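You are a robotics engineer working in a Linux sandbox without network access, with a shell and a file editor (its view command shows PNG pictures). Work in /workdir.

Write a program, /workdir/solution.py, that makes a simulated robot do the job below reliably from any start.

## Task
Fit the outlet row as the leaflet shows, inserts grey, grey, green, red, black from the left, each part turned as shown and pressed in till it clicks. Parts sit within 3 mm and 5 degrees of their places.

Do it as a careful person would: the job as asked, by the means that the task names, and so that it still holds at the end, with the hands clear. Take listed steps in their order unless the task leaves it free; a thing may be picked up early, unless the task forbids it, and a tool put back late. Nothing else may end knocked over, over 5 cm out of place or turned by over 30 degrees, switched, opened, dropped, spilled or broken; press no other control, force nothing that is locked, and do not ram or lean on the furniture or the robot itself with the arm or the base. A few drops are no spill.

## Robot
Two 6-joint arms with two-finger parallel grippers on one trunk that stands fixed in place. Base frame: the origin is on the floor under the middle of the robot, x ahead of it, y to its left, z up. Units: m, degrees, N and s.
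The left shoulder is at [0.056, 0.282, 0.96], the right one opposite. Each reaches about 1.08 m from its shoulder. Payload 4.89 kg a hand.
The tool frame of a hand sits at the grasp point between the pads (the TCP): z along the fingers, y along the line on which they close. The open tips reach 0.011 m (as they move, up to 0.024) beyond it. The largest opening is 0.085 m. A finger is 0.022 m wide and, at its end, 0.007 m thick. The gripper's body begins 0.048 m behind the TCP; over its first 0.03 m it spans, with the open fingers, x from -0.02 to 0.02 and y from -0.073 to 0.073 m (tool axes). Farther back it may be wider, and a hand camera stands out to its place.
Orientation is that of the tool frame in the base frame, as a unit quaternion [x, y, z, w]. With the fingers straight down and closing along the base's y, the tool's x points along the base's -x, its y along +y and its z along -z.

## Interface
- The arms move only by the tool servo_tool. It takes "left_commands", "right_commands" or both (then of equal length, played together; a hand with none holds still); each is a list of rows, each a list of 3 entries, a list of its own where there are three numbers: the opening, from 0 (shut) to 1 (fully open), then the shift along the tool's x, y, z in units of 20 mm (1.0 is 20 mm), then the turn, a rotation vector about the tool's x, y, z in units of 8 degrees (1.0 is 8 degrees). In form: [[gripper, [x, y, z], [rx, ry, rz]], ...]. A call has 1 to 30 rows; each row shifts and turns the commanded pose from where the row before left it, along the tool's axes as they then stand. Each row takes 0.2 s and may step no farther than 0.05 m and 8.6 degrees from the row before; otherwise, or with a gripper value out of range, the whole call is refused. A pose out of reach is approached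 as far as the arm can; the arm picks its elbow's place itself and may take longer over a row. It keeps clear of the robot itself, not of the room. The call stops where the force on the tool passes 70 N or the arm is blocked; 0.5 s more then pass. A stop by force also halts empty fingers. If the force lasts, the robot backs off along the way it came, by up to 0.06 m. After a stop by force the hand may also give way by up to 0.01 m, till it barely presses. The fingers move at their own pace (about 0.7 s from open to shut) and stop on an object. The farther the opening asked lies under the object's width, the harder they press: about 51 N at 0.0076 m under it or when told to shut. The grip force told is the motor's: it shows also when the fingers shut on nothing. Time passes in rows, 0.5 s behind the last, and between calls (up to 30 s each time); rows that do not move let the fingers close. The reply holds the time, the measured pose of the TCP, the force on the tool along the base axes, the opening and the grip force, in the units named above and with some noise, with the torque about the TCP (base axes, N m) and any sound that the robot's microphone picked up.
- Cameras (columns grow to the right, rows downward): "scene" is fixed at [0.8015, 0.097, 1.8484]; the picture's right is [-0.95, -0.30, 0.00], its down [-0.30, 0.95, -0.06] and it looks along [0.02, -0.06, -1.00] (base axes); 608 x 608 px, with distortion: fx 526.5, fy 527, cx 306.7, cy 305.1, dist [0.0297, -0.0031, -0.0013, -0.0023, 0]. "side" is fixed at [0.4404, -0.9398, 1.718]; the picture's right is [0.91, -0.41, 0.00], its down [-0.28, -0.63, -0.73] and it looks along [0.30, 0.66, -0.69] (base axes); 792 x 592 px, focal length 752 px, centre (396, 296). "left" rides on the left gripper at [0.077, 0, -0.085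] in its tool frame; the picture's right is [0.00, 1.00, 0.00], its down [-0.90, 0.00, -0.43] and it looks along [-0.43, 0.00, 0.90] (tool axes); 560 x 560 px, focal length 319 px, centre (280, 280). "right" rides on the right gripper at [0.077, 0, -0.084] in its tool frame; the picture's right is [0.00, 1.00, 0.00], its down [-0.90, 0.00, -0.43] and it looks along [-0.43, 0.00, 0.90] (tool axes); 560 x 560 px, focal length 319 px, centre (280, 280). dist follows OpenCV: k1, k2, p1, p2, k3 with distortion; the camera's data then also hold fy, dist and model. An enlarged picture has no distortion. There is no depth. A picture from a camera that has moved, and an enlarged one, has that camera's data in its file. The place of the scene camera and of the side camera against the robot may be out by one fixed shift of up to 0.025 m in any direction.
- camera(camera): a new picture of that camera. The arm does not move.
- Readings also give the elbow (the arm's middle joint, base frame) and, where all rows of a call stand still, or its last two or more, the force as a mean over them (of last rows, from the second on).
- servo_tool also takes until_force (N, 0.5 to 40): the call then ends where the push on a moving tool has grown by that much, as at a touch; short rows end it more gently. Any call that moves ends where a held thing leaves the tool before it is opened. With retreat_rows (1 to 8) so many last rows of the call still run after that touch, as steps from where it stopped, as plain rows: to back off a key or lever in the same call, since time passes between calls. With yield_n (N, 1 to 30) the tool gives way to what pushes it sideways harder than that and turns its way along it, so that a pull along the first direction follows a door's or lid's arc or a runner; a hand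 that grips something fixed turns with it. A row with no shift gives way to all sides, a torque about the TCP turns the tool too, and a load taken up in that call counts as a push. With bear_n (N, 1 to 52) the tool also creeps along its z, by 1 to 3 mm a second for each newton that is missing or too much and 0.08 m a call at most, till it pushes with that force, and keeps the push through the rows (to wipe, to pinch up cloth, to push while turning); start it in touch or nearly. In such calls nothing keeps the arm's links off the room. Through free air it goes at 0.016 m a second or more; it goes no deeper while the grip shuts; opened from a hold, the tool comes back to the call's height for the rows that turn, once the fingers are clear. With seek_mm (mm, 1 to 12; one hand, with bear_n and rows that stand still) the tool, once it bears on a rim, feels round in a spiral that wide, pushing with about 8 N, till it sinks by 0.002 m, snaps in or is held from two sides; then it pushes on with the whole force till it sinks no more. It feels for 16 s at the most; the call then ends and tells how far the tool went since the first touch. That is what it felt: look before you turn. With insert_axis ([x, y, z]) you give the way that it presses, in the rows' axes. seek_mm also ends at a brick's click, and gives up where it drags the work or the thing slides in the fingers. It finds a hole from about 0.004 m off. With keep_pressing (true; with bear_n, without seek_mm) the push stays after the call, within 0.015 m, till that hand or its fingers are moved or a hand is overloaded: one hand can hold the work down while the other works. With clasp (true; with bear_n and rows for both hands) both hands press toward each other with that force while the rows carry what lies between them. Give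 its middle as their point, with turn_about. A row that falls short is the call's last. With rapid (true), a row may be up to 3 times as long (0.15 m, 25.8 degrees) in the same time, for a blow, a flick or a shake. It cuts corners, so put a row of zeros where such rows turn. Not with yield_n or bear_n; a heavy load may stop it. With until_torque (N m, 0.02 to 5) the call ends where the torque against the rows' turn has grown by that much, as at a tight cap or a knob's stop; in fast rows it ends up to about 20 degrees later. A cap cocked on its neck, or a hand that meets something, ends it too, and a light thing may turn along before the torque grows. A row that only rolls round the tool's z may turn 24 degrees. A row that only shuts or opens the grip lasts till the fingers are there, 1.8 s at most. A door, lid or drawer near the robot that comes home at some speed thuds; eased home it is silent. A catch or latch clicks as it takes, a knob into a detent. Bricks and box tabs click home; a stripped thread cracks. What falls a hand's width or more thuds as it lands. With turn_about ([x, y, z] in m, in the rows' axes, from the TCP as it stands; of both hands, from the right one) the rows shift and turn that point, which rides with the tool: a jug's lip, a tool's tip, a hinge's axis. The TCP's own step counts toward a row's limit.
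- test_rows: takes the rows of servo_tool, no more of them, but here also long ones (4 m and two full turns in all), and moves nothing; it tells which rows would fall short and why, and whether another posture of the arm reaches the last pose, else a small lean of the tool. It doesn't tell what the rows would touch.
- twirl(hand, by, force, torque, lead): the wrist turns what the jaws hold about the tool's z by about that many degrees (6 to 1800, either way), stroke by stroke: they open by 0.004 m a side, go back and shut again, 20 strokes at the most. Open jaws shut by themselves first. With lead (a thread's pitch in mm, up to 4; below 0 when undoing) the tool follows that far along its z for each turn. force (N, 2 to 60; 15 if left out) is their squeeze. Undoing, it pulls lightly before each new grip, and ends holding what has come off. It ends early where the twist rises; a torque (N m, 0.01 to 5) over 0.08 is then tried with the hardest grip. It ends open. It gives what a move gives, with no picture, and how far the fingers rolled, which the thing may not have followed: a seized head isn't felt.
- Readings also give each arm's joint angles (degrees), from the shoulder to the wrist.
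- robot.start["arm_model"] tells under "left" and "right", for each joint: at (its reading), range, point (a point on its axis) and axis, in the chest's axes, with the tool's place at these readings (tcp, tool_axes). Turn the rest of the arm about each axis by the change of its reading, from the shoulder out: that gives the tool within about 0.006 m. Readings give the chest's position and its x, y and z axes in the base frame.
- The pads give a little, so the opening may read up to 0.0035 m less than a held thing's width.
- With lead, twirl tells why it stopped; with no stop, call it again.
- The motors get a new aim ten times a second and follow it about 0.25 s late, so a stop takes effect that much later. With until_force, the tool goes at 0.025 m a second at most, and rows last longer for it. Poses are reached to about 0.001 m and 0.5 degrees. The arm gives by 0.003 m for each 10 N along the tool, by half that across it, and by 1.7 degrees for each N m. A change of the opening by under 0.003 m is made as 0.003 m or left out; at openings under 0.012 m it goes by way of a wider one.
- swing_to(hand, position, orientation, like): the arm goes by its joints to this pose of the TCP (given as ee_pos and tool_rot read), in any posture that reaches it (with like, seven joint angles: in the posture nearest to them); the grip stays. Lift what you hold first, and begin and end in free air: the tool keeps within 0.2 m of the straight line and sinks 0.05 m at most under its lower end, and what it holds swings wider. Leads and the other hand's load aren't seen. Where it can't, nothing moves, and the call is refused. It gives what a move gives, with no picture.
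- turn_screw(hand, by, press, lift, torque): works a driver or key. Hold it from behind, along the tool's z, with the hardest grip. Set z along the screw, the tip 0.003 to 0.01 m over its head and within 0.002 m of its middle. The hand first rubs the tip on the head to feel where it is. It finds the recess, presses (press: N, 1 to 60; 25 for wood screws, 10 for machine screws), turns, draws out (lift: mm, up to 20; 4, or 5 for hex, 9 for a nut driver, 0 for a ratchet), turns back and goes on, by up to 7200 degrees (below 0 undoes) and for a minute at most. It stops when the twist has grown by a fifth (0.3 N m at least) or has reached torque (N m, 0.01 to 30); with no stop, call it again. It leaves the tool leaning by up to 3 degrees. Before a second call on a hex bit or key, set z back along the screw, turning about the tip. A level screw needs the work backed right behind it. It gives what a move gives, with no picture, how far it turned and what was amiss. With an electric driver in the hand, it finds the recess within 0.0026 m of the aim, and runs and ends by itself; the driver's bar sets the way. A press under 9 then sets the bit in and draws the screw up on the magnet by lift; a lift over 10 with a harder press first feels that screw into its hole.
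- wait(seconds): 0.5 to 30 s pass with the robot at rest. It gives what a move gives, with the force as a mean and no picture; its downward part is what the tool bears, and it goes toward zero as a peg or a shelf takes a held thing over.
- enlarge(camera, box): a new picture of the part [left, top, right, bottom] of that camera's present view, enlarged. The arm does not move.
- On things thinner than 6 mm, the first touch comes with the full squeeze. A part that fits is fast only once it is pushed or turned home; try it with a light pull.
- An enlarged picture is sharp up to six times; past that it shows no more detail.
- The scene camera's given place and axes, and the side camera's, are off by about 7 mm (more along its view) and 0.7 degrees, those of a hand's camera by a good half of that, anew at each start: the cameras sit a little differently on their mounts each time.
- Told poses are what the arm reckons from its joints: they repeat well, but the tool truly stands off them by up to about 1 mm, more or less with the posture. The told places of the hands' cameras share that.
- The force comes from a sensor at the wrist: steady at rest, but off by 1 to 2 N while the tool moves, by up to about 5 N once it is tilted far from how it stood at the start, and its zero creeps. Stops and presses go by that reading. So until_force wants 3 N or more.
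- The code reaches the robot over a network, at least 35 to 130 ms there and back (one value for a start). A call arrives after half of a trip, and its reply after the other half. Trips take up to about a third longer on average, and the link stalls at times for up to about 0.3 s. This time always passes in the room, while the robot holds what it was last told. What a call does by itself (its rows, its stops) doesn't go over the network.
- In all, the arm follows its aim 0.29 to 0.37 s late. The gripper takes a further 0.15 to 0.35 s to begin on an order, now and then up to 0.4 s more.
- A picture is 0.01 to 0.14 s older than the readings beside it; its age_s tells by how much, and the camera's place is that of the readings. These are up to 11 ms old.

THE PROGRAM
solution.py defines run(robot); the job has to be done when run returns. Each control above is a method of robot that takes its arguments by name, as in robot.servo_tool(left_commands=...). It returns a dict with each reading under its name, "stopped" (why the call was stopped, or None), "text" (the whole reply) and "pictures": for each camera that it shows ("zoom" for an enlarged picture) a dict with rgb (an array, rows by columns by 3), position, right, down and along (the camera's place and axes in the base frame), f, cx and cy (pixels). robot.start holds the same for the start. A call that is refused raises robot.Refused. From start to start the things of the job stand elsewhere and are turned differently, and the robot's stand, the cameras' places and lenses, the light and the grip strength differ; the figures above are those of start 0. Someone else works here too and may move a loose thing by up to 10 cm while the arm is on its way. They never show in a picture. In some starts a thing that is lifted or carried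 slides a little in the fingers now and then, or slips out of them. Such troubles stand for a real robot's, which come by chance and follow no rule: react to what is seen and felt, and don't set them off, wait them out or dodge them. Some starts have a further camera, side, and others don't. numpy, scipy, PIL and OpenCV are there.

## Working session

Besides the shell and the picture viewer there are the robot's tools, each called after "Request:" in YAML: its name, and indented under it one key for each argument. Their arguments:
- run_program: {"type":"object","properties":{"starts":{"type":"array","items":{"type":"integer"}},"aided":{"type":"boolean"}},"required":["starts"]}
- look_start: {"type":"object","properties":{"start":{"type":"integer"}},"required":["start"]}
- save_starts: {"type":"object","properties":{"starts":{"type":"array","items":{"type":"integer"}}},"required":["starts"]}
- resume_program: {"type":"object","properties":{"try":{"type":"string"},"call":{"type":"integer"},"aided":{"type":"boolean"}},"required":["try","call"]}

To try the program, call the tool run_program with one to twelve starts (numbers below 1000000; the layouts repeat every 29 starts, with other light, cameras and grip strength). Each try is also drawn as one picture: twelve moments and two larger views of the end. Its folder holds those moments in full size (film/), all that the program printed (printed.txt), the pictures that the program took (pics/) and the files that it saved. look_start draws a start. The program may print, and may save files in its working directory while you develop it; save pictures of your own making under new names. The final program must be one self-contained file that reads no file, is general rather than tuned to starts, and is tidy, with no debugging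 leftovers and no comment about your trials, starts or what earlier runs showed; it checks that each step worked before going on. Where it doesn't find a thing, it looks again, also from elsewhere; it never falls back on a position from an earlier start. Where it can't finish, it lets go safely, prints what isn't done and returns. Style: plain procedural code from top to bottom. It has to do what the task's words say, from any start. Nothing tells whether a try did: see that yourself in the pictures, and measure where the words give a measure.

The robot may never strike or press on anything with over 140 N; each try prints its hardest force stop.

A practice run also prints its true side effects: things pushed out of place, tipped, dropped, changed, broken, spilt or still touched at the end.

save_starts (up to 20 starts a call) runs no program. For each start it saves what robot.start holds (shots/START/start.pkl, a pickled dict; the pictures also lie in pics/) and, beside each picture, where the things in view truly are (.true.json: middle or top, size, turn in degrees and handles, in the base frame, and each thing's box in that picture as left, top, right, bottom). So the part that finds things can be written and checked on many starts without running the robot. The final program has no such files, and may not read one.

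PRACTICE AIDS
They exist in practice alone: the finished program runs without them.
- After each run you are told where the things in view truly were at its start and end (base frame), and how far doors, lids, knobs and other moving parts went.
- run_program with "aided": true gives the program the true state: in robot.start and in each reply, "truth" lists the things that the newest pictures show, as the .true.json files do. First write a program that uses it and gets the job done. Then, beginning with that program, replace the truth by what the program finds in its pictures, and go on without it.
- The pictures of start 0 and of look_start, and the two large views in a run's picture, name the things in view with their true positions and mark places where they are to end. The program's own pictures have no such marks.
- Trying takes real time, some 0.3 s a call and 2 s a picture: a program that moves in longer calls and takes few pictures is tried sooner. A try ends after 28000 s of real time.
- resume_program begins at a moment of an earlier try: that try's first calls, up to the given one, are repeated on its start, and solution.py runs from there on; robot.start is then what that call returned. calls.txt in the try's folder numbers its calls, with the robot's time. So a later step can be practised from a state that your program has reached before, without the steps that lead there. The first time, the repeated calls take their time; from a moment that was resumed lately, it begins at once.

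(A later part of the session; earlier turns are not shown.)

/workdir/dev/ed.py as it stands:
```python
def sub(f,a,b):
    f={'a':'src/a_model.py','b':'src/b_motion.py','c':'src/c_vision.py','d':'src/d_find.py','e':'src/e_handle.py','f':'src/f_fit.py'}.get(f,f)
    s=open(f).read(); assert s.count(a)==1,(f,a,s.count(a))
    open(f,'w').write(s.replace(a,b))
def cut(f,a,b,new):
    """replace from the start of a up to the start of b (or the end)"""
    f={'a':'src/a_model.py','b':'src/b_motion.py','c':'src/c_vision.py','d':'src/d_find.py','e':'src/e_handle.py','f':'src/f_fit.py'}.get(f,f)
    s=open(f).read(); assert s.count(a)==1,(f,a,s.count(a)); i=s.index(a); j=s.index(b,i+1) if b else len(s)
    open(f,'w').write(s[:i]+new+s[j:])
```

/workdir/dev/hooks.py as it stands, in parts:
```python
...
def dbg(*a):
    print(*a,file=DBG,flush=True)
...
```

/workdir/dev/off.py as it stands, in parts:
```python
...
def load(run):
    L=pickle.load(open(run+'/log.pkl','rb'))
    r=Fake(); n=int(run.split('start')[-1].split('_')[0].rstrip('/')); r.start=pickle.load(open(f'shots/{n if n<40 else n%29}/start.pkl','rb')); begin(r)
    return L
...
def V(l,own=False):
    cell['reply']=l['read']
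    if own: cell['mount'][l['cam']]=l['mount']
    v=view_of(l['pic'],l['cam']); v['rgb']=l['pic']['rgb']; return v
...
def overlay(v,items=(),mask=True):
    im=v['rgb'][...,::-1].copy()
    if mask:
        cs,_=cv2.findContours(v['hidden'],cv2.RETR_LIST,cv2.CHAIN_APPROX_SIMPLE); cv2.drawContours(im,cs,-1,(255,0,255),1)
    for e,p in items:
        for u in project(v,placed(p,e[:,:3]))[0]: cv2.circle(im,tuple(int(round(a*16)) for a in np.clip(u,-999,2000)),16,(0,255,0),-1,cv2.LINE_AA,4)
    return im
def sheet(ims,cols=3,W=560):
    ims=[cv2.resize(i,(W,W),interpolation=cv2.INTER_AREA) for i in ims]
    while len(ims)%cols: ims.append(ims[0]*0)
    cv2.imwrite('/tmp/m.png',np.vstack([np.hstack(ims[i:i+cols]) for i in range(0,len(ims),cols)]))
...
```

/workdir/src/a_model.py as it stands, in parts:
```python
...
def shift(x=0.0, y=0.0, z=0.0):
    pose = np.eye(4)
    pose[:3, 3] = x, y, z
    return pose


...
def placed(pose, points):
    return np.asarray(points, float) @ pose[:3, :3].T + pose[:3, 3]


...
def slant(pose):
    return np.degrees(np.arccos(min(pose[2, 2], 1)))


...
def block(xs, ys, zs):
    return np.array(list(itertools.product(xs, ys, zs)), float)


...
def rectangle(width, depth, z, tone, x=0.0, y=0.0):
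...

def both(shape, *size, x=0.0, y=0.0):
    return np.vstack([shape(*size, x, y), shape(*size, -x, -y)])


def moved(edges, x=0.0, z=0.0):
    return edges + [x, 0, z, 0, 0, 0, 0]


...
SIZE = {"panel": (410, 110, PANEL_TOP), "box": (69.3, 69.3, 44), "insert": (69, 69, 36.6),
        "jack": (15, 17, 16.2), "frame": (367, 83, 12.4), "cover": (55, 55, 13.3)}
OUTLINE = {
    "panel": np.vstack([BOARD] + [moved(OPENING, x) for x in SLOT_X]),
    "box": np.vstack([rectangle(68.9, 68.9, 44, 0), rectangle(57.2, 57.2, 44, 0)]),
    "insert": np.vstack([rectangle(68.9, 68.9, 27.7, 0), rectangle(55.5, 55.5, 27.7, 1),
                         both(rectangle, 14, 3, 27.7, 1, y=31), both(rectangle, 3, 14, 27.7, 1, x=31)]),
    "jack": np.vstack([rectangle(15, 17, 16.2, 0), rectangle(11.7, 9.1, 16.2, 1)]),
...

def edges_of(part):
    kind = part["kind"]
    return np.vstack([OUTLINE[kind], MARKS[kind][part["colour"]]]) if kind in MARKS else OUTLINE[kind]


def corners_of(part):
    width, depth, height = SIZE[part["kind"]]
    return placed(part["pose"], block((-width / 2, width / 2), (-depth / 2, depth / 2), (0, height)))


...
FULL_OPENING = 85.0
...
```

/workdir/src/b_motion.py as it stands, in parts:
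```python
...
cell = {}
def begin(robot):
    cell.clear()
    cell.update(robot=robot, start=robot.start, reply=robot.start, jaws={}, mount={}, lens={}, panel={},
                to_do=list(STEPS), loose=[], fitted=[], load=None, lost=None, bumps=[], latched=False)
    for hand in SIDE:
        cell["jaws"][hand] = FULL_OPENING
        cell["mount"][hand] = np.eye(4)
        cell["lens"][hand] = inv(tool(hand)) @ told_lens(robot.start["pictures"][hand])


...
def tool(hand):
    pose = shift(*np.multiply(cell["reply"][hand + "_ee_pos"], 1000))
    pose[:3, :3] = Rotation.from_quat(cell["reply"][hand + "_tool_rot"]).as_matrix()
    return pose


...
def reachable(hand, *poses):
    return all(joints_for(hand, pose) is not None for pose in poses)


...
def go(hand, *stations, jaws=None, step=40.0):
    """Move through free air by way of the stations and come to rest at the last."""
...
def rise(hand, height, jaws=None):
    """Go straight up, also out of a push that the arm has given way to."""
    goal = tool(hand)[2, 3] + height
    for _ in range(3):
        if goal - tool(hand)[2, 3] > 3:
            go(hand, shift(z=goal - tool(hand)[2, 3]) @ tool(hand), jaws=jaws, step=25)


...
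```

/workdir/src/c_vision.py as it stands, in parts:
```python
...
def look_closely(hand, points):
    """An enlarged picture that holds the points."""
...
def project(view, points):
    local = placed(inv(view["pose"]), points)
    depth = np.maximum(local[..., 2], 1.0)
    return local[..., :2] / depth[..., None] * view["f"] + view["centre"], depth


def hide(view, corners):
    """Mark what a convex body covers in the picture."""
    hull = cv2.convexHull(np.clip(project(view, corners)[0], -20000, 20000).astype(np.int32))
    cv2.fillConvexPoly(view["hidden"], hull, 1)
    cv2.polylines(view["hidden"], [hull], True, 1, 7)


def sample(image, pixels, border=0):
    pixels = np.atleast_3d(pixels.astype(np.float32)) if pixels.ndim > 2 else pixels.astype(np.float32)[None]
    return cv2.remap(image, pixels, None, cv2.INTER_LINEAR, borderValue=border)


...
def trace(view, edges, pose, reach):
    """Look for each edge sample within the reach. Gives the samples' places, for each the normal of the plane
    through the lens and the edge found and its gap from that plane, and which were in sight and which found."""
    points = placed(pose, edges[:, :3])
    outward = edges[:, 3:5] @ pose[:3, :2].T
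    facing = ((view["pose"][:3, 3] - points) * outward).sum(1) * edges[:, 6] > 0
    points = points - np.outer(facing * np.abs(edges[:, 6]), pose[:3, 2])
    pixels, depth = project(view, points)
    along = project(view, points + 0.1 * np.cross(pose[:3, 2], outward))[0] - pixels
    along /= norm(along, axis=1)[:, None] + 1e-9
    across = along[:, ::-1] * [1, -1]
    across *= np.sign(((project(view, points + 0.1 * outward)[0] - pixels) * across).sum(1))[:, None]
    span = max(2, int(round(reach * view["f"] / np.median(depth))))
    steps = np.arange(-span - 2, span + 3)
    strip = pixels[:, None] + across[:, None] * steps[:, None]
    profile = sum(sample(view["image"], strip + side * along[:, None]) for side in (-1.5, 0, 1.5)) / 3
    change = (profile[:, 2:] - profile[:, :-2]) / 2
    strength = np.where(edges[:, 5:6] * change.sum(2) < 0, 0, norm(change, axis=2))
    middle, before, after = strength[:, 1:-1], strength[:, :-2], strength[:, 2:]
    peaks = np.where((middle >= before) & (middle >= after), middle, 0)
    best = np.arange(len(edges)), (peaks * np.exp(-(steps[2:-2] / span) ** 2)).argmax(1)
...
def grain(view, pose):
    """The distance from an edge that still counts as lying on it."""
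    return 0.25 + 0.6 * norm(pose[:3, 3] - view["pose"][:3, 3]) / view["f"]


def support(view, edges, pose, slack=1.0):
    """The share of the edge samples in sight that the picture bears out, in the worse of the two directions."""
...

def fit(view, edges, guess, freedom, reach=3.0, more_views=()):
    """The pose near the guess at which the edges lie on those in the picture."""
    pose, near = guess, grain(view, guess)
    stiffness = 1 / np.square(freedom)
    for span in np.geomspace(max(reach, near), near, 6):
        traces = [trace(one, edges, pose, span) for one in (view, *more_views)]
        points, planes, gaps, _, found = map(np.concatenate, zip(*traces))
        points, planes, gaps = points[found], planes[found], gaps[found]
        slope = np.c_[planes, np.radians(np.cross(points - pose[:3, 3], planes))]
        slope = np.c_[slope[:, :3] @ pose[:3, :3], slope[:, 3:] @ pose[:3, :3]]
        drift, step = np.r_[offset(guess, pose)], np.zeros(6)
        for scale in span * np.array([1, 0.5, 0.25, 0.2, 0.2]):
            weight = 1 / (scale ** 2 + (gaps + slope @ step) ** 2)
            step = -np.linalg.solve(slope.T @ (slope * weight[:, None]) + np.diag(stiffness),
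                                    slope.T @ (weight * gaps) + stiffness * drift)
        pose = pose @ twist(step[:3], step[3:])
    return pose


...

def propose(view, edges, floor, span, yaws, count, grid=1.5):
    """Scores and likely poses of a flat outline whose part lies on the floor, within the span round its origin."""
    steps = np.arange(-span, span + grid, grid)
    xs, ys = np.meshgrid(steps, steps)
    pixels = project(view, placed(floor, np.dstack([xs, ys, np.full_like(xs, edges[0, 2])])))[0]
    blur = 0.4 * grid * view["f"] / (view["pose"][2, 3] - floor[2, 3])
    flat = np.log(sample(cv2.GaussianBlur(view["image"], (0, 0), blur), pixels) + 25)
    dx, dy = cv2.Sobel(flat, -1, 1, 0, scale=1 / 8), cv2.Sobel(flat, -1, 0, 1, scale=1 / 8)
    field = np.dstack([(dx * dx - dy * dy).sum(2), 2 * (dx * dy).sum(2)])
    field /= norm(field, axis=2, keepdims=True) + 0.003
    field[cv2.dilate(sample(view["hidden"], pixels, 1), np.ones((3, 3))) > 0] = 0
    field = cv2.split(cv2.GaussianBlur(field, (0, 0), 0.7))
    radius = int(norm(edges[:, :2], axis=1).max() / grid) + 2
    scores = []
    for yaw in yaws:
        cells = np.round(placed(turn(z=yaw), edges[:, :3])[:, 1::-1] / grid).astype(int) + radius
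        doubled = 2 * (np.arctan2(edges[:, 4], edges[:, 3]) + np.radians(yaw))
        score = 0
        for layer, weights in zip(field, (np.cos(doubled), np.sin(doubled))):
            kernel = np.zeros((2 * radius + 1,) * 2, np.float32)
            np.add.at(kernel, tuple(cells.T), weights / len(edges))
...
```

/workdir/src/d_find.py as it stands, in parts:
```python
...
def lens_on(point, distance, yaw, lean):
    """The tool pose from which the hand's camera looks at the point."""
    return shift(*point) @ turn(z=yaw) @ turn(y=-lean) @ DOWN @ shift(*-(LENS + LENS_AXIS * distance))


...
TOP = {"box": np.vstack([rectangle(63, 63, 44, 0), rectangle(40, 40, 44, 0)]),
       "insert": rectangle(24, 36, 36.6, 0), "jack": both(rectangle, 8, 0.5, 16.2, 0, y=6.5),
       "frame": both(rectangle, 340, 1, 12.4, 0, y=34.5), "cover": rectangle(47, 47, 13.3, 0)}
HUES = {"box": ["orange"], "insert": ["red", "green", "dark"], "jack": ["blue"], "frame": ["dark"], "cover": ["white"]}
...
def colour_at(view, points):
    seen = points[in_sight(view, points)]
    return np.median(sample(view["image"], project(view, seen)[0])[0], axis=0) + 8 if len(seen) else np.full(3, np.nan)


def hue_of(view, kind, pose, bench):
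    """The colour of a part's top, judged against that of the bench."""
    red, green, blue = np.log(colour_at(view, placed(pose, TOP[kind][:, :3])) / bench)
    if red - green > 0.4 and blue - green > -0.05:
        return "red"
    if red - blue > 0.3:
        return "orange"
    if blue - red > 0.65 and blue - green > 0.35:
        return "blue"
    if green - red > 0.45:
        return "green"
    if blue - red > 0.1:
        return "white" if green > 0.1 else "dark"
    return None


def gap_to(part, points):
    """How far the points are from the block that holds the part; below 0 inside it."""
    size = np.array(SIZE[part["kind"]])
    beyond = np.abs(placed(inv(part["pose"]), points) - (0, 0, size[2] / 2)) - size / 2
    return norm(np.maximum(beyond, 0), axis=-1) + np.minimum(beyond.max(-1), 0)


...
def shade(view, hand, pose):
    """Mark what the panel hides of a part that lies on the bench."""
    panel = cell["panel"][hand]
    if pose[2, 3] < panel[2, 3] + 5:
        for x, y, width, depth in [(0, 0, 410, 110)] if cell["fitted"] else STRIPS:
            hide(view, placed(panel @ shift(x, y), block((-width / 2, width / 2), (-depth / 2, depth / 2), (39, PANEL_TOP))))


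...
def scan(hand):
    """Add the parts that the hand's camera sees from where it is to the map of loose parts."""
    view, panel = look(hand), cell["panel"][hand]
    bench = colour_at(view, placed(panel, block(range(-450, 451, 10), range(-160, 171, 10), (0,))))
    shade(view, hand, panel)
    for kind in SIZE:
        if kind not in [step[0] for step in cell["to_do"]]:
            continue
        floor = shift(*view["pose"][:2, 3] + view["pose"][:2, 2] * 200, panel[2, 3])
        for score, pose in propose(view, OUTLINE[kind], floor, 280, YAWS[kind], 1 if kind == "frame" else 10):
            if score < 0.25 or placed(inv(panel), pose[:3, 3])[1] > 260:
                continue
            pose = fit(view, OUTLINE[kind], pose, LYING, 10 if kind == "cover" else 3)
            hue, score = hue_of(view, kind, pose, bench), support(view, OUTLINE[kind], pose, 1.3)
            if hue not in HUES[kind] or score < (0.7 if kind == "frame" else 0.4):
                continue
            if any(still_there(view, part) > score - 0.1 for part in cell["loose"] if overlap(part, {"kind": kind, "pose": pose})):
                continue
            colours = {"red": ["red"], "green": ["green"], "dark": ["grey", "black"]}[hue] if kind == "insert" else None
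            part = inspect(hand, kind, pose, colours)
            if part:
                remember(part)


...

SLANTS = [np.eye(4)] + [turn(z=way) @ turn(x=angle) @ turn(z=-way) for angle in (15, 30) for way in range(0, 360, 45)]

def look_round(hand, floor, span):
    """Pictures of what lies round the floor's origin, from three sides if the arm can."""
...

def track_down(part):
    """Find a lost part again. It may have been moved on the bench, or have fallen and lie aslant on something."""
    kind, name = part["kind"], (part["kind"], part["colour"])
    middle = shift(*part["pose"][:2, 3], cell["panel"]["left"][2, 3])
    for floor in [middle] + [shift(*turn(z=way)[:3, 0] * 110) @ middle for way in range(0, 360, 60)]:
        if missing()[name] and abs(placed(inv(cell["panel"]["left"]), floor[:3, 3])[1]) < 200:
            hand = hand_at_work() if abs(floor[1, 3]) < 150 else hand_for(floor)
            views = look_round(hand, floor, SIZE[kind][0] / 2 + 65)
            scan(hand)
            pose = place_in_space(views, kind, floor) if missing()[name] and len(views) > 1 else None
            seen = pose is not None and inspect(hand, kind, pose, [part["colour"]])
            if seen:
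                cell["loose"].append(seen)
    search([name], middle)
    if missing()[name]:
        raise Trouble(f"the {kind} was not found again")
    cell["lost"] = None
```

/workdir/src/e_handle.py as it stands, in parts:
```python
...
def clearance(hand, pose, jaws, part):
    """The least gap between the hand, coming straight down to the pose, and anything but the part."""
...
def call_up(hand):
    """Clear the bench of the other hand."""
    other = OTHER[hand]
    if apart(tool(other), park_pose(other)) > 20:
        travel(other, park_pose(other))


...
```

View /workdir/runs/033_start115/film.png

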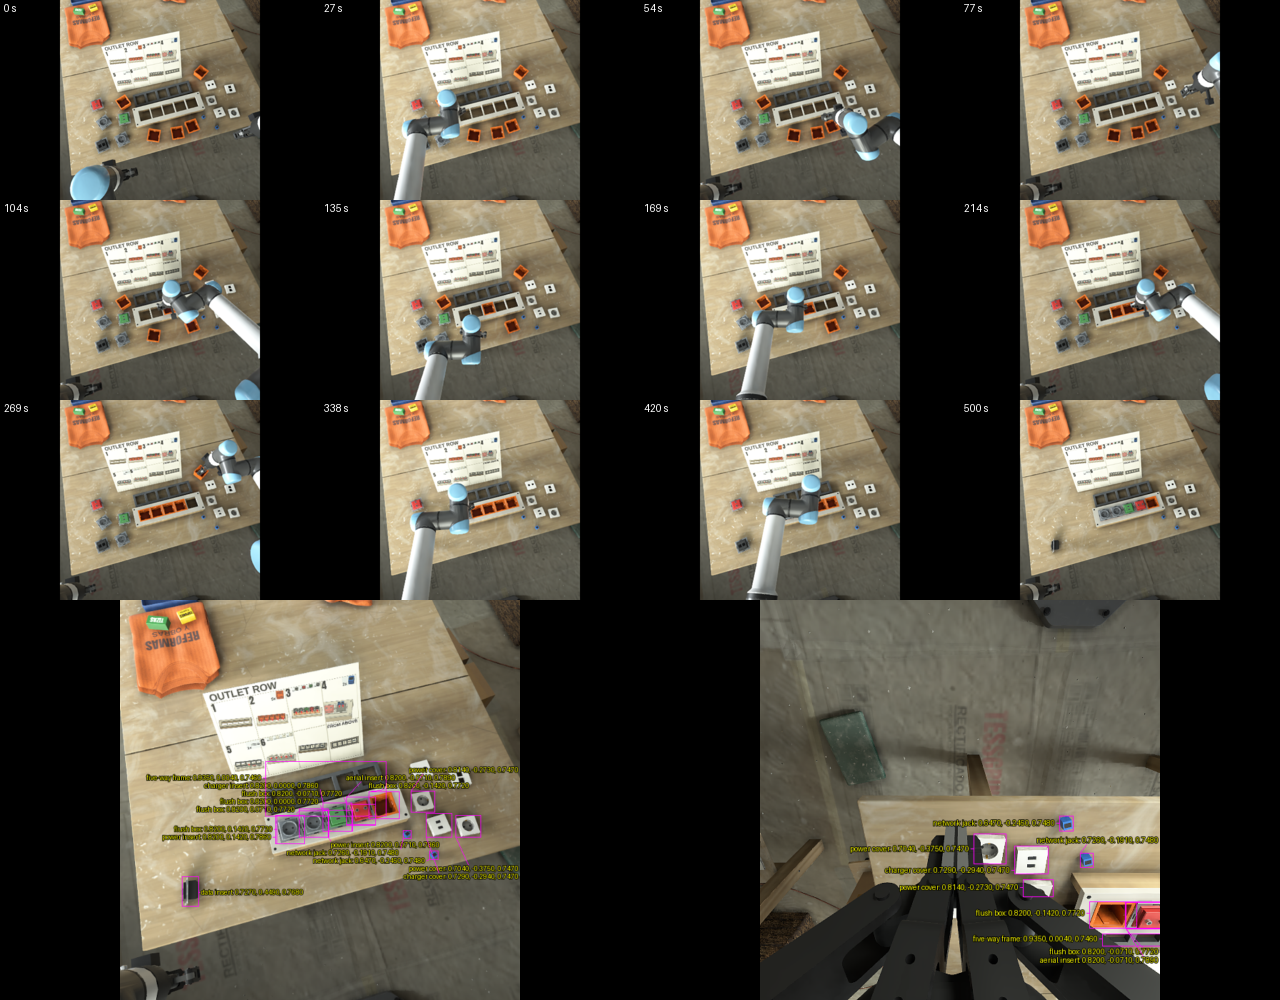

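```bash
cd /workdir && cat dev/pics.py && cat > /tmp/l5.py <<'E'
exec(open('dev/off.py').read())
ims=[]
for r,idx in (('032_start111',(78,79,80)),('032_start115',(72,73,74)),('030_start100',(71,72,73))):
    L=load('runs/'+r)
    for i in idx: ims.append(overlay(V(L[i],True)))
sheet(ims,3,500)
r=pickle.load(open('shots/0/start.pkl','rb'))['arm_model']['left']
for k,v in r.items(): print(k,np.round(v,3).tolist() if not isinstance(v,str) else v)
E
python /tmp/l5.py
```

```text
import sys,pickle,numpy as np
from PIL import Image,ImageDraw
# pics.py cols W run:idx,idx ...
cols,W=int(sys.argv[1]),int(sys.argv[2]);items=[]
for a in sys.argv[3:]:
    r,ii=a.split(':');L=pickle.load(open(f'/workdir/runs/{r}/log.pkl','rb'))
    items+=[(r,int(i),L[int(i)]['pic']['rgb']) for i in ii.split(',')]
im=Image.new('RGB',(W*cols,W*((len(items)+cols-1)//cols)))
for k,(r,i,p) in enumerate(items):
    a=Image.fromarray(p).resize((W,W),Image.LANCZOS); ImageDraw.Draw(a).text((3,3),f"{r} {i}",fill=(255,255,0)); im.paste(a,((k%cols)*W,(k//cols)*W))
im.save('/tmp/m.png')
at [1.69, 10.31, 0.0, 86.19, 96.56, 89.95, 1.62]
range [[-170.0, 170.0], [-95.0, 112.0], [0.0, 0.0], [2.0, 164.0], [-66.0, 273.0], [-170.0, 170.0], [-175.0, 175.0]]
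point [[0.06, 0.42, 0.0], [0.056, 0.282, 0.0], [0.056, 0.282, 0.0], [0.136, 0.411, 0.418], [0.525, 0.399, 0.374], [0.521, 0.272, 0.374], [0.622, 0.269, 0.274]]
axis [[0.0, 0.0, -1.0], [0.029, 1.0, 0.0], [0.0, 0.0, 0.0], [0.029, 1.0, 0.0], [-0.029, -1.0, 0.0], [1.0, -0.029, 0.001], [-0.001, 0.001, 1.0]]Traceback (most recent call last):
  File "/tmp/l5.py", line 8, in <module>
    for k,v in r.items(): print(k,np.round(v,3).tolist() if not isinstance(v,str) else v)
                                  ~~~~~~~~^^^^^
    return _wrapfunc(a, 'round', decimals=decimals, out=out)
    return _wrapit(obj, method, *args, **kwds)
    result = getattr(arr, method)(*args, **kwds)
numpy._core._exceptions._UFuncOutputCastingError: Cannot cast ufunc 'multiply' output from dtype('float64') to dtype('bool') with casting rule 'same_kind'
```

View /tmp/m.png

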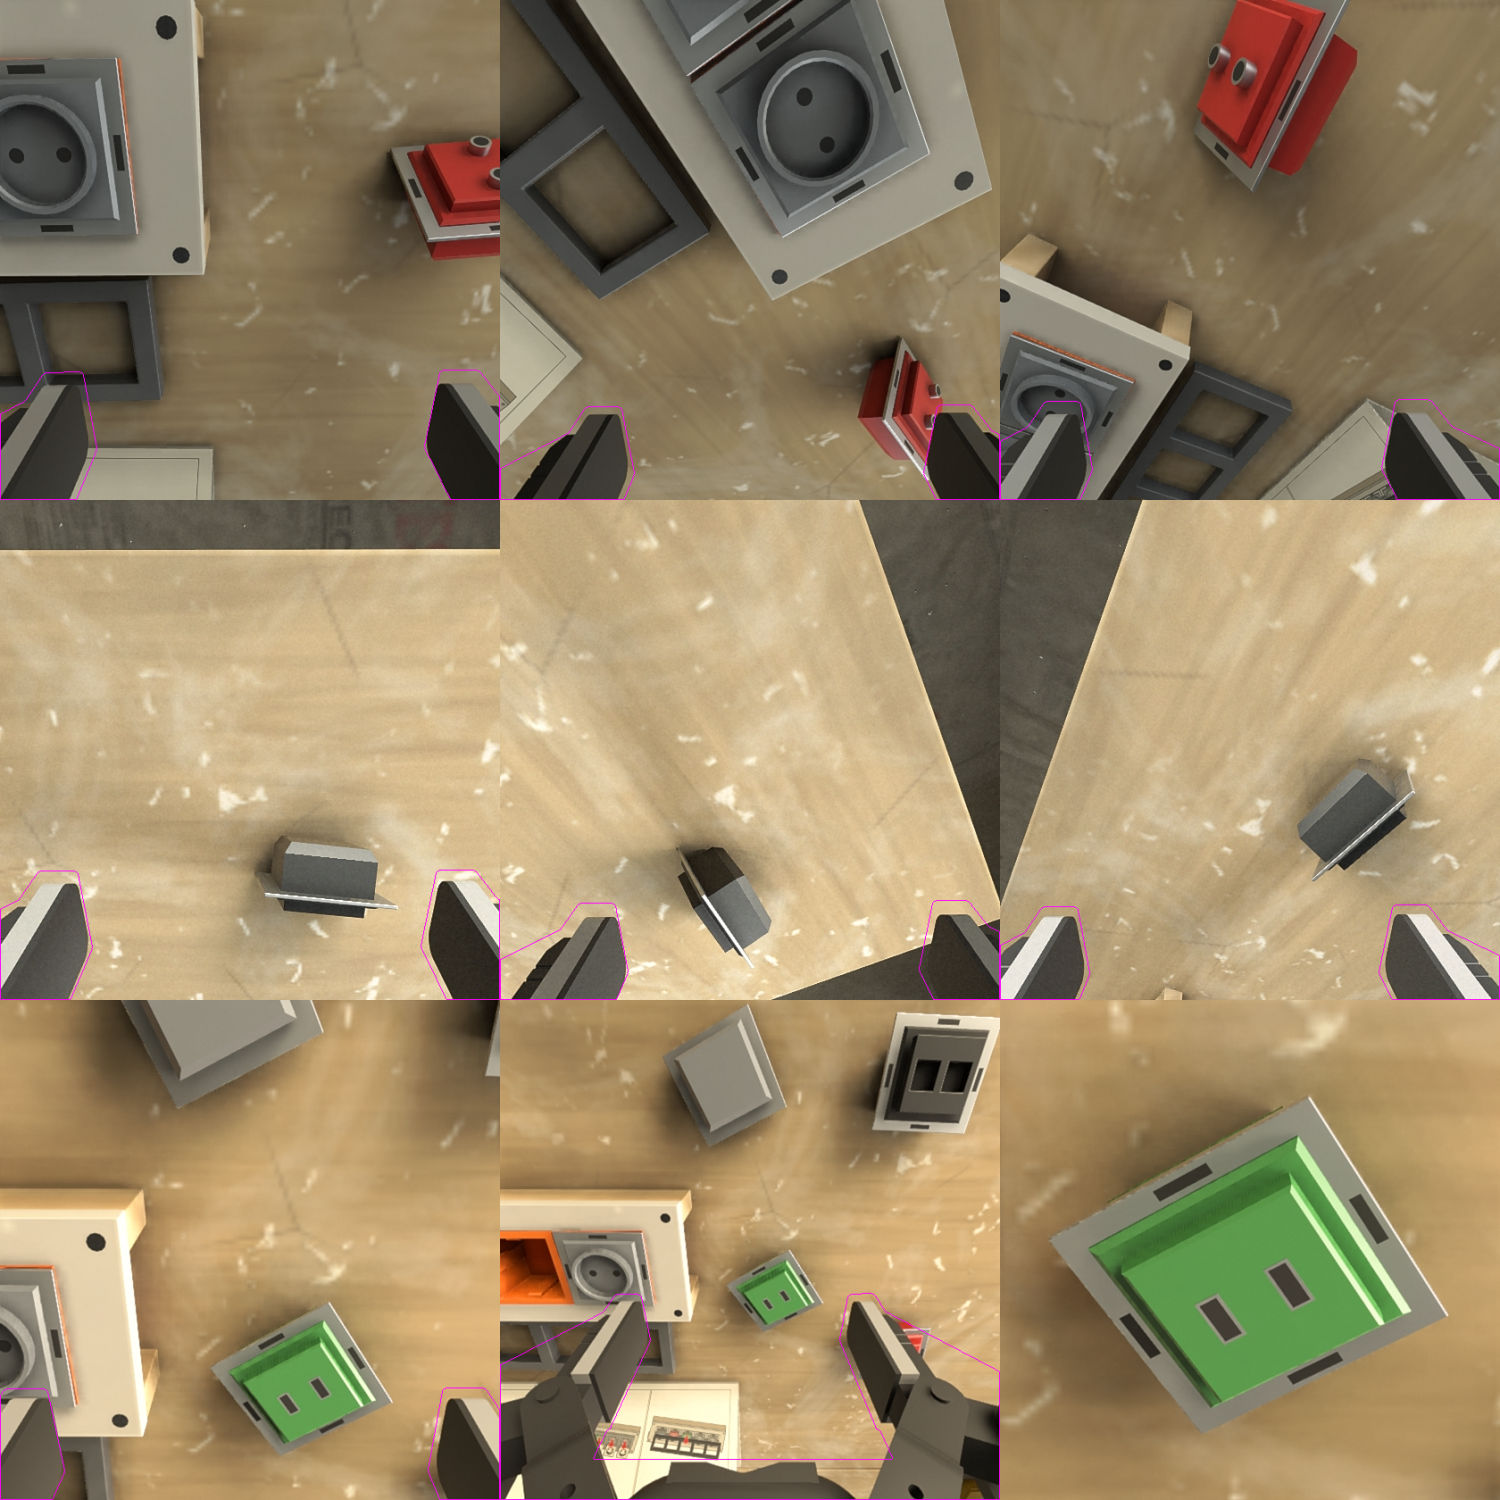

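```bash
cd /workdir && cp -r src /tmp/src_before_tumble && python - <<'E'
exec(open('dev/ed.py').read())
sub('a','''def both(shape''','''def uprights(width, depth, low, high):
    """The edges that run up a block's corners; they have no outward normal."""
    heights = np.linspace(low, high, max(3, int((high - low) / 4)) + 2)[1:-1]
    return np.pad(block((-width / 2, width / 2), (-depth / 2, depth / 2), heights), ((0, 0), (0, 4)))


def tangents(edges):
    return np.c_[-edges[:, 4], edges[:, 3], ~edges[:, 3:5].any(1)]


def both(shape''')
sub('a','''

def edges_of(part):''','''# For parts that lie any way up: the blocks (width, depth, bottom, top) they are made of, and their edges all round.
SOLIDS = {"box": [(63, 63, 0, 42), (69, 69, 42, 44)],
          "insert": [(44, 44, 0, 5), (54, 54, 5, 25.7), (69, 69, 25.7, 27.7), (44.5, 44.5, 27.7, 36.6)],
          "jack": [(15, 17, 0, 16.2)], "frame": [(366.6, 82.3, 0, 12.4)], "cover": [(54.8, 54.8, 0, 13.3)]}
UNDERSIDE = {"box": [rectangle(63, 63, 0, 0), uprights(63, 63, 0, 42), rectangle(69, 69, 42, 0)],
             "insert": [rectangle(44, 44, 0, 0), rectangle(54, 54, 5, 0), uprights(54, 54, 5, 25.7), rectangle(69, 69, 25.7, 0)],
             "jack": [rectangle(15, 17, 0, 0), uprights(15, 17, 0, 16.2)],
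             "frame": [moved(OUTLINE["frame"], z=-12.4)],
             "cover": [rectangle(54.8, 54.8, 0, 0), rectangle(47, 47, 0, 0), uprights(54.8, 54.8, 0, 13.3)]}
WIRE = {kind: np.vstack([OUTLINE[kind], *UNDERSIDE[kind]]) * (1, 1, 1, 1, 1, 0, 0) for kind in SOLIDS}


def facing(kind, eyes):
    """Which of its edge samples a part does not itself hide, for each eye given in the part's frame."""
    points = WIRE[kind][:, :3]
    rays, free = eyes[..., None, :] - points + 1e-6, True
    for width, depth, low, high in SOLIDS[kind]:
        walls = [(corner - points) / rays for corner in np.add([(-width / 2, -depth / 2, low), (width / 2, depth / 2, high)], [[0.5], [-0.5]])]
        free &= np.maximum(np.minimum(*walls).max(-1), 0) > np.maximum(*walls).min(-1)
    return free


def lowest(kind, pose):
    """The height of a part's lowest corner."""
    return min(placed(pose, block((-width / 2, width / 2), (-depth / 2, depth / 2), (low, high)))[:, 2].min()
               for width, depth, low, high in SOLIDS[kind])


def edges_of(part):''')
sub('c','''points + 0.1 * np.cross(pose[:3, 2], outward))[0] - pixels''','''points + 0.1 * tangents(edges) @ pose[:3, :3].T)[0] - pixels''')
sub('c','''    across *= np.sign(((project(view, points + 0.1 * outward)[0] - pixels) * across).sum(1))[:, None]
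''','''    across[((project(view, points + 0.1 * outward)[0] - pixels) * across).sum(1) < 0] *= -1
''')
sub('c','''    facing = ((view["pose"][:3, 3] - points) * outward).sum(1) * edges[:, 6] > 0
    points = points - np.outer(facing * np.abs(edges[:, 6]), pose[:3, 2])''','''    wall_shows = ((view["pose"][:3, 3] - points) * outward).sum(1) * edges[:, 6] > 0
    points = points - np.outer(wall_shows * np.abs(edges[:, 6]), pose[:3, 2])''')
sub('c','''reach=3.0, more_views=()):
    """The pose near the guess at which the edges lie on those in the picture."""''','''reach=3.0, *more):
    """The pose near the guess at which the edges lie on those in the picture; more pairs of view and edges may follow."""''')
sub('c','''[trace(one, edges, pose, span) for one in (view, *more_views)]''','''[trace(*pair, pose, span) for pair in ((view, edges), *more)]''')
sub('c','''    flat = np.log(sample(cv2.GaussianBlur(view["image"], (0, 0), blur), pixels) + 25)
    dx, dy = cv2.Sobel(flat, -1, 1, 0, scale=1 / 8), cv2.Sobel(flat, -1, 0, 1, scale=1 / 8)
    field = np.dstack([(dx * dx - dy * dy).sum(2), 2 * (dx * dy).sum(2)])
    field /= norm(field, axis=2, keepdims=True) + 0.003
    field[cv2.dilate(sample(view["hidden"], pixels, 1), np.ones((3, 3))) > 0] = 0
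    field = cv2.split(cv2.GaussianBlur(field, (0, 0), 0.7))
''','''    field = cv2.split(cv2.GaussianBlur(edge_field(view, pixels, blur)[0], (0, 0), 0.7))
''')
sub('c','''def propose(''','''def edge_field(view, pixels, blur):
    """On a grid of pixels: the edges, as vectors at twice their normals' angles, and where the picture is hidden."""
    flat = np.log(sample(cv2.GaussianBlur(view["image"], (0, 0), blur), pixels) + 25)
    dx, dy = cv2.Sobel(flat, -1, 1, 0, scale=1 / 8), cv2.Sobel(flat, -1, 0, 1, scale=1 / 8)
    field = np.dstack([(dx * dx - dy * dy).sum(2), 2 * (dx * dy).sum(2)])
    field /= norm(field, axis=2, keepdims=True) + 0.003
    hidden = cv2.dilate(sample(view["hidden"], pixels, 1), np.ones((3, 3))) > 0
    field[hidden] = 0
    return field, hidden


def propose(''')
cut('d','def hue_of(','def gap_to(','''def hues(colours):
    """Names for colours that are given as shares of the bench's."""
    red, green, blue = np.moveaxis(np.log(colours), -1, 0)
    return np.select([(red - green > 0.4) & (blue - green > -0.05), red - blue > 0.3, (blue - red > 0.65) & (blue - green > 0.35),
                      green - red > 0.45, (blue - red > 0.1) & (green > 0.1), blue - red > 0.1],
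                     ["red", "orange", "blue", "green", "white", "dark"], "bench")


''')
sub('d','''    bench = colour_at(view''','''    bench = cell["bench"][hand] = colour_at(view''')
sub('d','''            hue, score = hue_of(view, kind, pose, bench), support(view, OUTLINE[kind], pose, 1.3)
''','''            hue = str(hues(colour_at(view, placed(pose, TOP[kind][:, :3])) / bench))
            score = support(view, OUTLINE[kind], pose, 1.3)
''')
sub('b','''lens={}, panel={},''','''lens={}, panel={}, bench={},''')
cut('d','SLANTS = ','def track_down','''def look_round(hand, middle, span, count):
    """Pictures of what lies within the span round a point, from as many sides as asked if the arm can."""
    views = []
    for yaw, lean in ((0, 0), (60, 10), (-60, 10), (130, 5), (-130, 5), (0, 20), (40, 25), (-40, 25)):
        station = lens_on(middle, 250, yaw, lean)
        if len(views) < count and reachable(hand, station) and clearance(hand, station, FULL_OPENING, None) > 25:
            call_up(hand)
            rise(hand, station[2, 3] - tool(hand)[2, 3])
            go(hand, station, jaws=FULL_OPENING)
            views.append(look_closely(hand, middle + block((-span, span), (-span, span), (0,))))
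            shade(views[-1], hand, cell["panel"][hand]) if False else None
    return views


def blobs(views, bench, kind, middle, span):
    """Points round the middle at which every view shows the colour of this kind of part, the likeliest first."""
    known, radius = cell["loose"] + cell["fitted"], min(SIZE[kind][:2]) / 2
    steps, floor = np.arange(-span, span + 1, 4), cell["panel"]["left"][2, 3]
    points = block(middle[0] + steps, middle[1] + steps, floor + np.arange(8, 100, 8))
    score = np.ones(len(points))
    for view in views:
        explained = {**view, "hidden": np.zeros_like(view["hidden"])}
        for part in known:
            hide(explained, corners_of(part))
        tinted = np.isin(hues((view["image"] + 8) / bench), HUES[kind] + ["white"] * (kind == "insert"))
        tinted = np.where(view["hidden"], 0.4, tinted * np.where(explained["hidden"], 0.4, 1)).astype(np.float32)
        tinted = cv2.GaussianBlur(tinted, (0, 0), 0.6 * radius * view["f"] / norm(middle - view["pose"][:3, 3]))
        score *= sample(tinted, project(view, points)[0].reshape(len(steps), -1, 2), 0.2).ravel()
    for part in known:
        score[gap_to(part, points) < -3 - 10 * (part["kind"] != "frame")] = 0
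    for _ in range(10):
        point = points[score.argmax()]
        if score.max() > 0.15 ** len(views):
            yield point
        score[norm((points - point) * (1, 1, 0.7), axis=1) < max(radius, 12)] = 0


def attitudes(kind):
    """Rotations that cover the ways in which a part may lie."""
    if kind == "frame":
        angles = block(np.arange(-110, -69, 2.5), (-3, 0, 3), np.arange(-80, 81, 10))
        return Rotation.from_euler("ZYX", angles, degrees=True).as_matrix()
    angles = [(way, tilt, spin) for tilt in range(0, 181, 15) for spin in range(0, 180 if kind == "jack" else 90, 15)
              for way in np.linspace(0, 360, int(23 * np.sin(np.radians(tilt))) + 1, endpoint=False)]
    return Rotation.from_euler("ZYZ", angles, degrees=True).as_matrix()


def guess_poses(views, kind, point):
    """Rough poses of a part whose middle is near the point, from trying every attitude against the views' edges."""
    turns, grid = attitudes(kind), 0.5 if kind == "jack" else 1.25
    centre, keep = np.array([0, 0, SIZE[kind][2] / 2]), slice(None, None, 1 + len(WIRE[kind]) // 140)
    spots = point + np.einsum("rij,nj->rni", turns, WIRE[kind][keep, :3] - centre)
    ahead = spots + np.einsum("rij,nj->rni", turns, tangents(WIRE[kind][keep]))
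    moves = point + 2.4 * grid * block(range(-6, 7), range(-6, 7), range(-7, 8))
    radius = int(0.7 * norm(SIZE[kind]) / grid) + 24
    cells = np.mgrid[-radius:radius + 1, -radius:radius + 1][::-1].transpose(1, 2, 0)
    nudges = block(range(-20, 21, 2), range(-20, 21, 2), (0,))[:, :2].astype(int) @ (1, 2 * radius + 1)
    total = 0
    for view in views:
        origin, depth = project(view, point)
        scale = grid * view["f"] / depth
        field, hidden = edge_field(view, origin + cells * scale, 0.4 * scale)
        layers = [cv2.dilate(field @ (np.cos(angle), np.sin(angle)), np.ones((3, 3))) for angle in np.arange(12) * np.pi / 6]
        layers = np.array([(cv2.GaussianBlur(layer ** 3, (0, 0), 1.2) - 0.25) * ~hidden for layer in layers], np.float32)
        pixels = project(view, spots)[0]
        along = project(view, ahead)[0] - pixels
        layer = np.round(np.arctan2(along[..., 0], -along[..., 1]) * 12 / np.pi).astype(int) % 12
        column, row = np.moveaxis(np.clip(np.round((pixels - origin) / scale).astype(int), 20 - radius, radius - 20) + radius, -1, 0)
        index = np.ravel_multi_index((layer, row, column), layers.shape)
        shown = facing(kind, (view["pose"][:3, 3] - point) @ turns + centre)[:, keep]
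        scores = np.array([layers.ravel()[one[seen, None] + nudges].sum(0) for one, seen in zip(index, shown)])
        across, down = np.clip(np.round((project(view, moves)[0] - origin) / scale / 2).astype(int) + 10, 0, 20).T
        total = total + scores[:, across * 21 + down]
    poses = []
    for best in np.argsort(-total.max(1))[:16]:
        poses.append(shift(*moves[total[best].argmax()]))
        poses[-1][:3, :3] = turns[best]
    return [pose @ shift(*-centre) for pose in poses]


def settle(views, kind, pose):
    """Fit a part's edges all round to the views. Gives how many more are borne out than not, their share, and the pose."""
    for reach in (SIZE[kind][1] / 14, 1.0):
        pairs = [(view, WIRE[kind][facing(kind, placed(inv(pose), view["pose"][:3, 3]))]) for view in views]
        pose = fit(*pairs[0], pose, (10,) * 6, reach, *pairs[1:])
    hits = count = 0
    for view, edges in pairs:
        gaps, seen, found = trace(view, edges, pose, 2 * grain(view, pose))[2:]
        hits, count = hits + (found & (np.abs(gaps) < 1.3 * grain(view, pose))).sum(), count + seen.sum()
    return hits - 0.45 * count, hits / max(count, 0.3 * len(views) * len(WIRE[kind])), pose


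def place_in_space(views, bench, kind, middle, span):
    """The pose of a part not yet known that lies near the middle, any way up, or None."""
    best, floor = (0, 0, None), cell["panel"]["left"][2, 3]
    known = [part["pose"][:3, 3] for part in cell["loose"] + cell["fitted"] if part["kind"] == kind]
    for point in blobs(views, bench, kind, middle, span):
        fits = [settle(views, kind, guess) for guess in guess_poses(views, kind, point)]
        fits = [one for one in fits if lowest(kind, one[2]) > floor - 4 and all(norm(one[2][:3, 3] - other) > 11 for other in known)]
        best = max([best] + fits, key=lambda one: one[0])
        note("blob", vec(point), [(round(one[0]), round(float(one[1]), 2), round(slant(one[2]))) for one in sorted(fits, key=lambda one: -one[0])[:5]])
        if best[1] > 0.6:
            break
    return best[2] if best[1] > 0.5 else None


''')
sub('a','''np.arccos(min(pose[2, 2], 1))''','''np.arccos(np.clip(pose[2, 2], -1, 1))''')
E
cat > dev/tumble.py <<'E'
exec(open('dev/off.py').read())
def vec(v,n=1): return '['+' '.join(f'{a:.{n}f}' for a in v)+']'
def note(*a): print('  ',*a)
def state(run,call):
    d=pickle.load(open(f'runs/{run}/snap{call}.pkl','rb')); cell.update(d); cell.setdefault('bench',{})
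def snap_after(run,logidx):
    c=None
    for l in open(f'runs/{run}/dbg.txt'):
        w=l.split()
        if w and w[0]=='TROUBLE' and int(w[2])<=logidx: c='next'
        if w and w[0]=='SNAP' and c=='next': c=w[1]
    return c
def bench_of(L,hand):
    l=[l for l in L if l['cam']==hand and l['pic']['f']<400][1]
    return colour_at(V(l,True),placed(cell['panel'][hand], block(range(-450, 451, 10), range(-160, 171, 10), (0,))))
def wire_items(v,kind,p): return [(WIRE[kind][facing(kind,placed(inv(p),v['pose'][:3,3]))],p)] if p is not None else []
E
cat > /tmp/l6.py <<'E'
exec(open('dev/tumble.py').read())
ims=[]
for r,idx in (('032_start111',(78,79,80)),('032_start115',(72,73,74)),('032_start116',(86,87,88)),('030_start102',(96,97,98)),('030_start103',(45,46,47))):
    L=load('runs/'+r); state(r,snap_after(r,idx[0])); part=cell['lost']; hand=L[idx[0]]['cam']
    bench=bench_of(L,hand); views=[V(L[i],True) for i in idx]; t=time.time()
    mid=np.r_[part['pose'][:2,3],765]
    p=place_in_space(views,bench,part['kind'],mid,140)
    print(r,part['kind'],vec(mid),p is not None and (vec(p[:3,3]),round(slant(p),1),round(lowest(part['kind'],p),1)),round(time.time()-t,1))
    ims+=[overlay(v,wire_items(v,part['kind'],p)) for v in views]
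sheet(ims,5,400)
E
python /tmp/l6.py
```

```text
   blob [1004.4 166.1 803.5] [(34, 0.55, 23), (31, 0.54, 132), (30, 0.54, 123), (20, 0.49, 120), (16, 0.5, 118)]
   blob [1028.4 154.1 771.5] [(45, 0.57, 54), (45, 0.57, 23), (45, 0.59, 41), (44, 0.58, 137), (29, 0.53, 127)]
   blob [976.4 178.1 827.5] [(15, 0.44, 81), (13, 0.39, 94), (-3, 0.44, 132), (-10, 0.37, 51), (-10, 0.33, 113)]
   blob [1028.4 190.1 779.5] [(49, 0.59, 54), (42, 0.57, 23), (32, 0.54, 124), (22, 0.52, 124), (-37, 0.37, 60)]
   blob [1000.4 202.1 803.5] [(27, 0.51, 81), (2, 0.46, 43), (0, 0.43, 99), (-19, 0.41, 132), (-20, 0.39, 31)]
   blob [840.4 346.1 763.5] [(161, 0.8, 65), (160, 0.8, 65), (160, 0.8, 65), (160, 0.8, 65), (155, 0.8, 65)]
032_start111 insert [888.4 226.1 765.0] ('[862.4 336.3 759.4]', np.float64(64.8), np.float64(737.1)) 6.1
   blob [594.0 403.4 772.1] []
   blob [594.0 367.4 764.1] [(21, 0.49, 101)]
   blob [594.0 439.4 764.1] [(-13, 0.27, 133)]
   blob [594.0 331.4 748.1] []
   blob [610.0 387.4 812.1] [(55, 0.61, 93), (33, 0.55, 93), (27, 0.53, 93), (25, 0.53, 93), (10, 0.47, 101)]
032_start115 insert [718.0 407.4 765.0] ('[586.7 404.5 830.2]', np.float64(93.0), np.float64(782.3)) 5.0
   blob [665.6 -112.2 747.5] []
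   blob [725.6 -176.2 747.5] [(182, 0.93, 180), (182, 0.93, 180), (182, 0.93, 180), (182, 0.93, 180), (182, 0.93, 180)]
032_start116 cover [737.6 -184.2 765.0] ('[727.6 -177.8 752.8]', np.float64(179.5), np.float64(739.2)) 1.2
   blob [804.2 -108.7 803.9] [(38, 0.81, 100), (33, 0.69, 92), (31, 0.68, 91), (30, 0.67, 12), (29, 0.66, 89)]
030_start102 jack [820.2 -152.7 765.0] ('[804.0 -117.3 807.0]', np.float64(99.6), np.float64(796.7)) 0.6
   blob [937.7 210.2 780.1] [(153, 0.79, 16), (151, 0.79, 16), (115, 0.72, 14), (76, 0.66, 165), (74, 0.66, 165)]
030_start103 box [817.7 142.2 765.0] ('[939.5 197.2 748.2]', np.float64(15.9), np.float64(738.5)) 0.9
```

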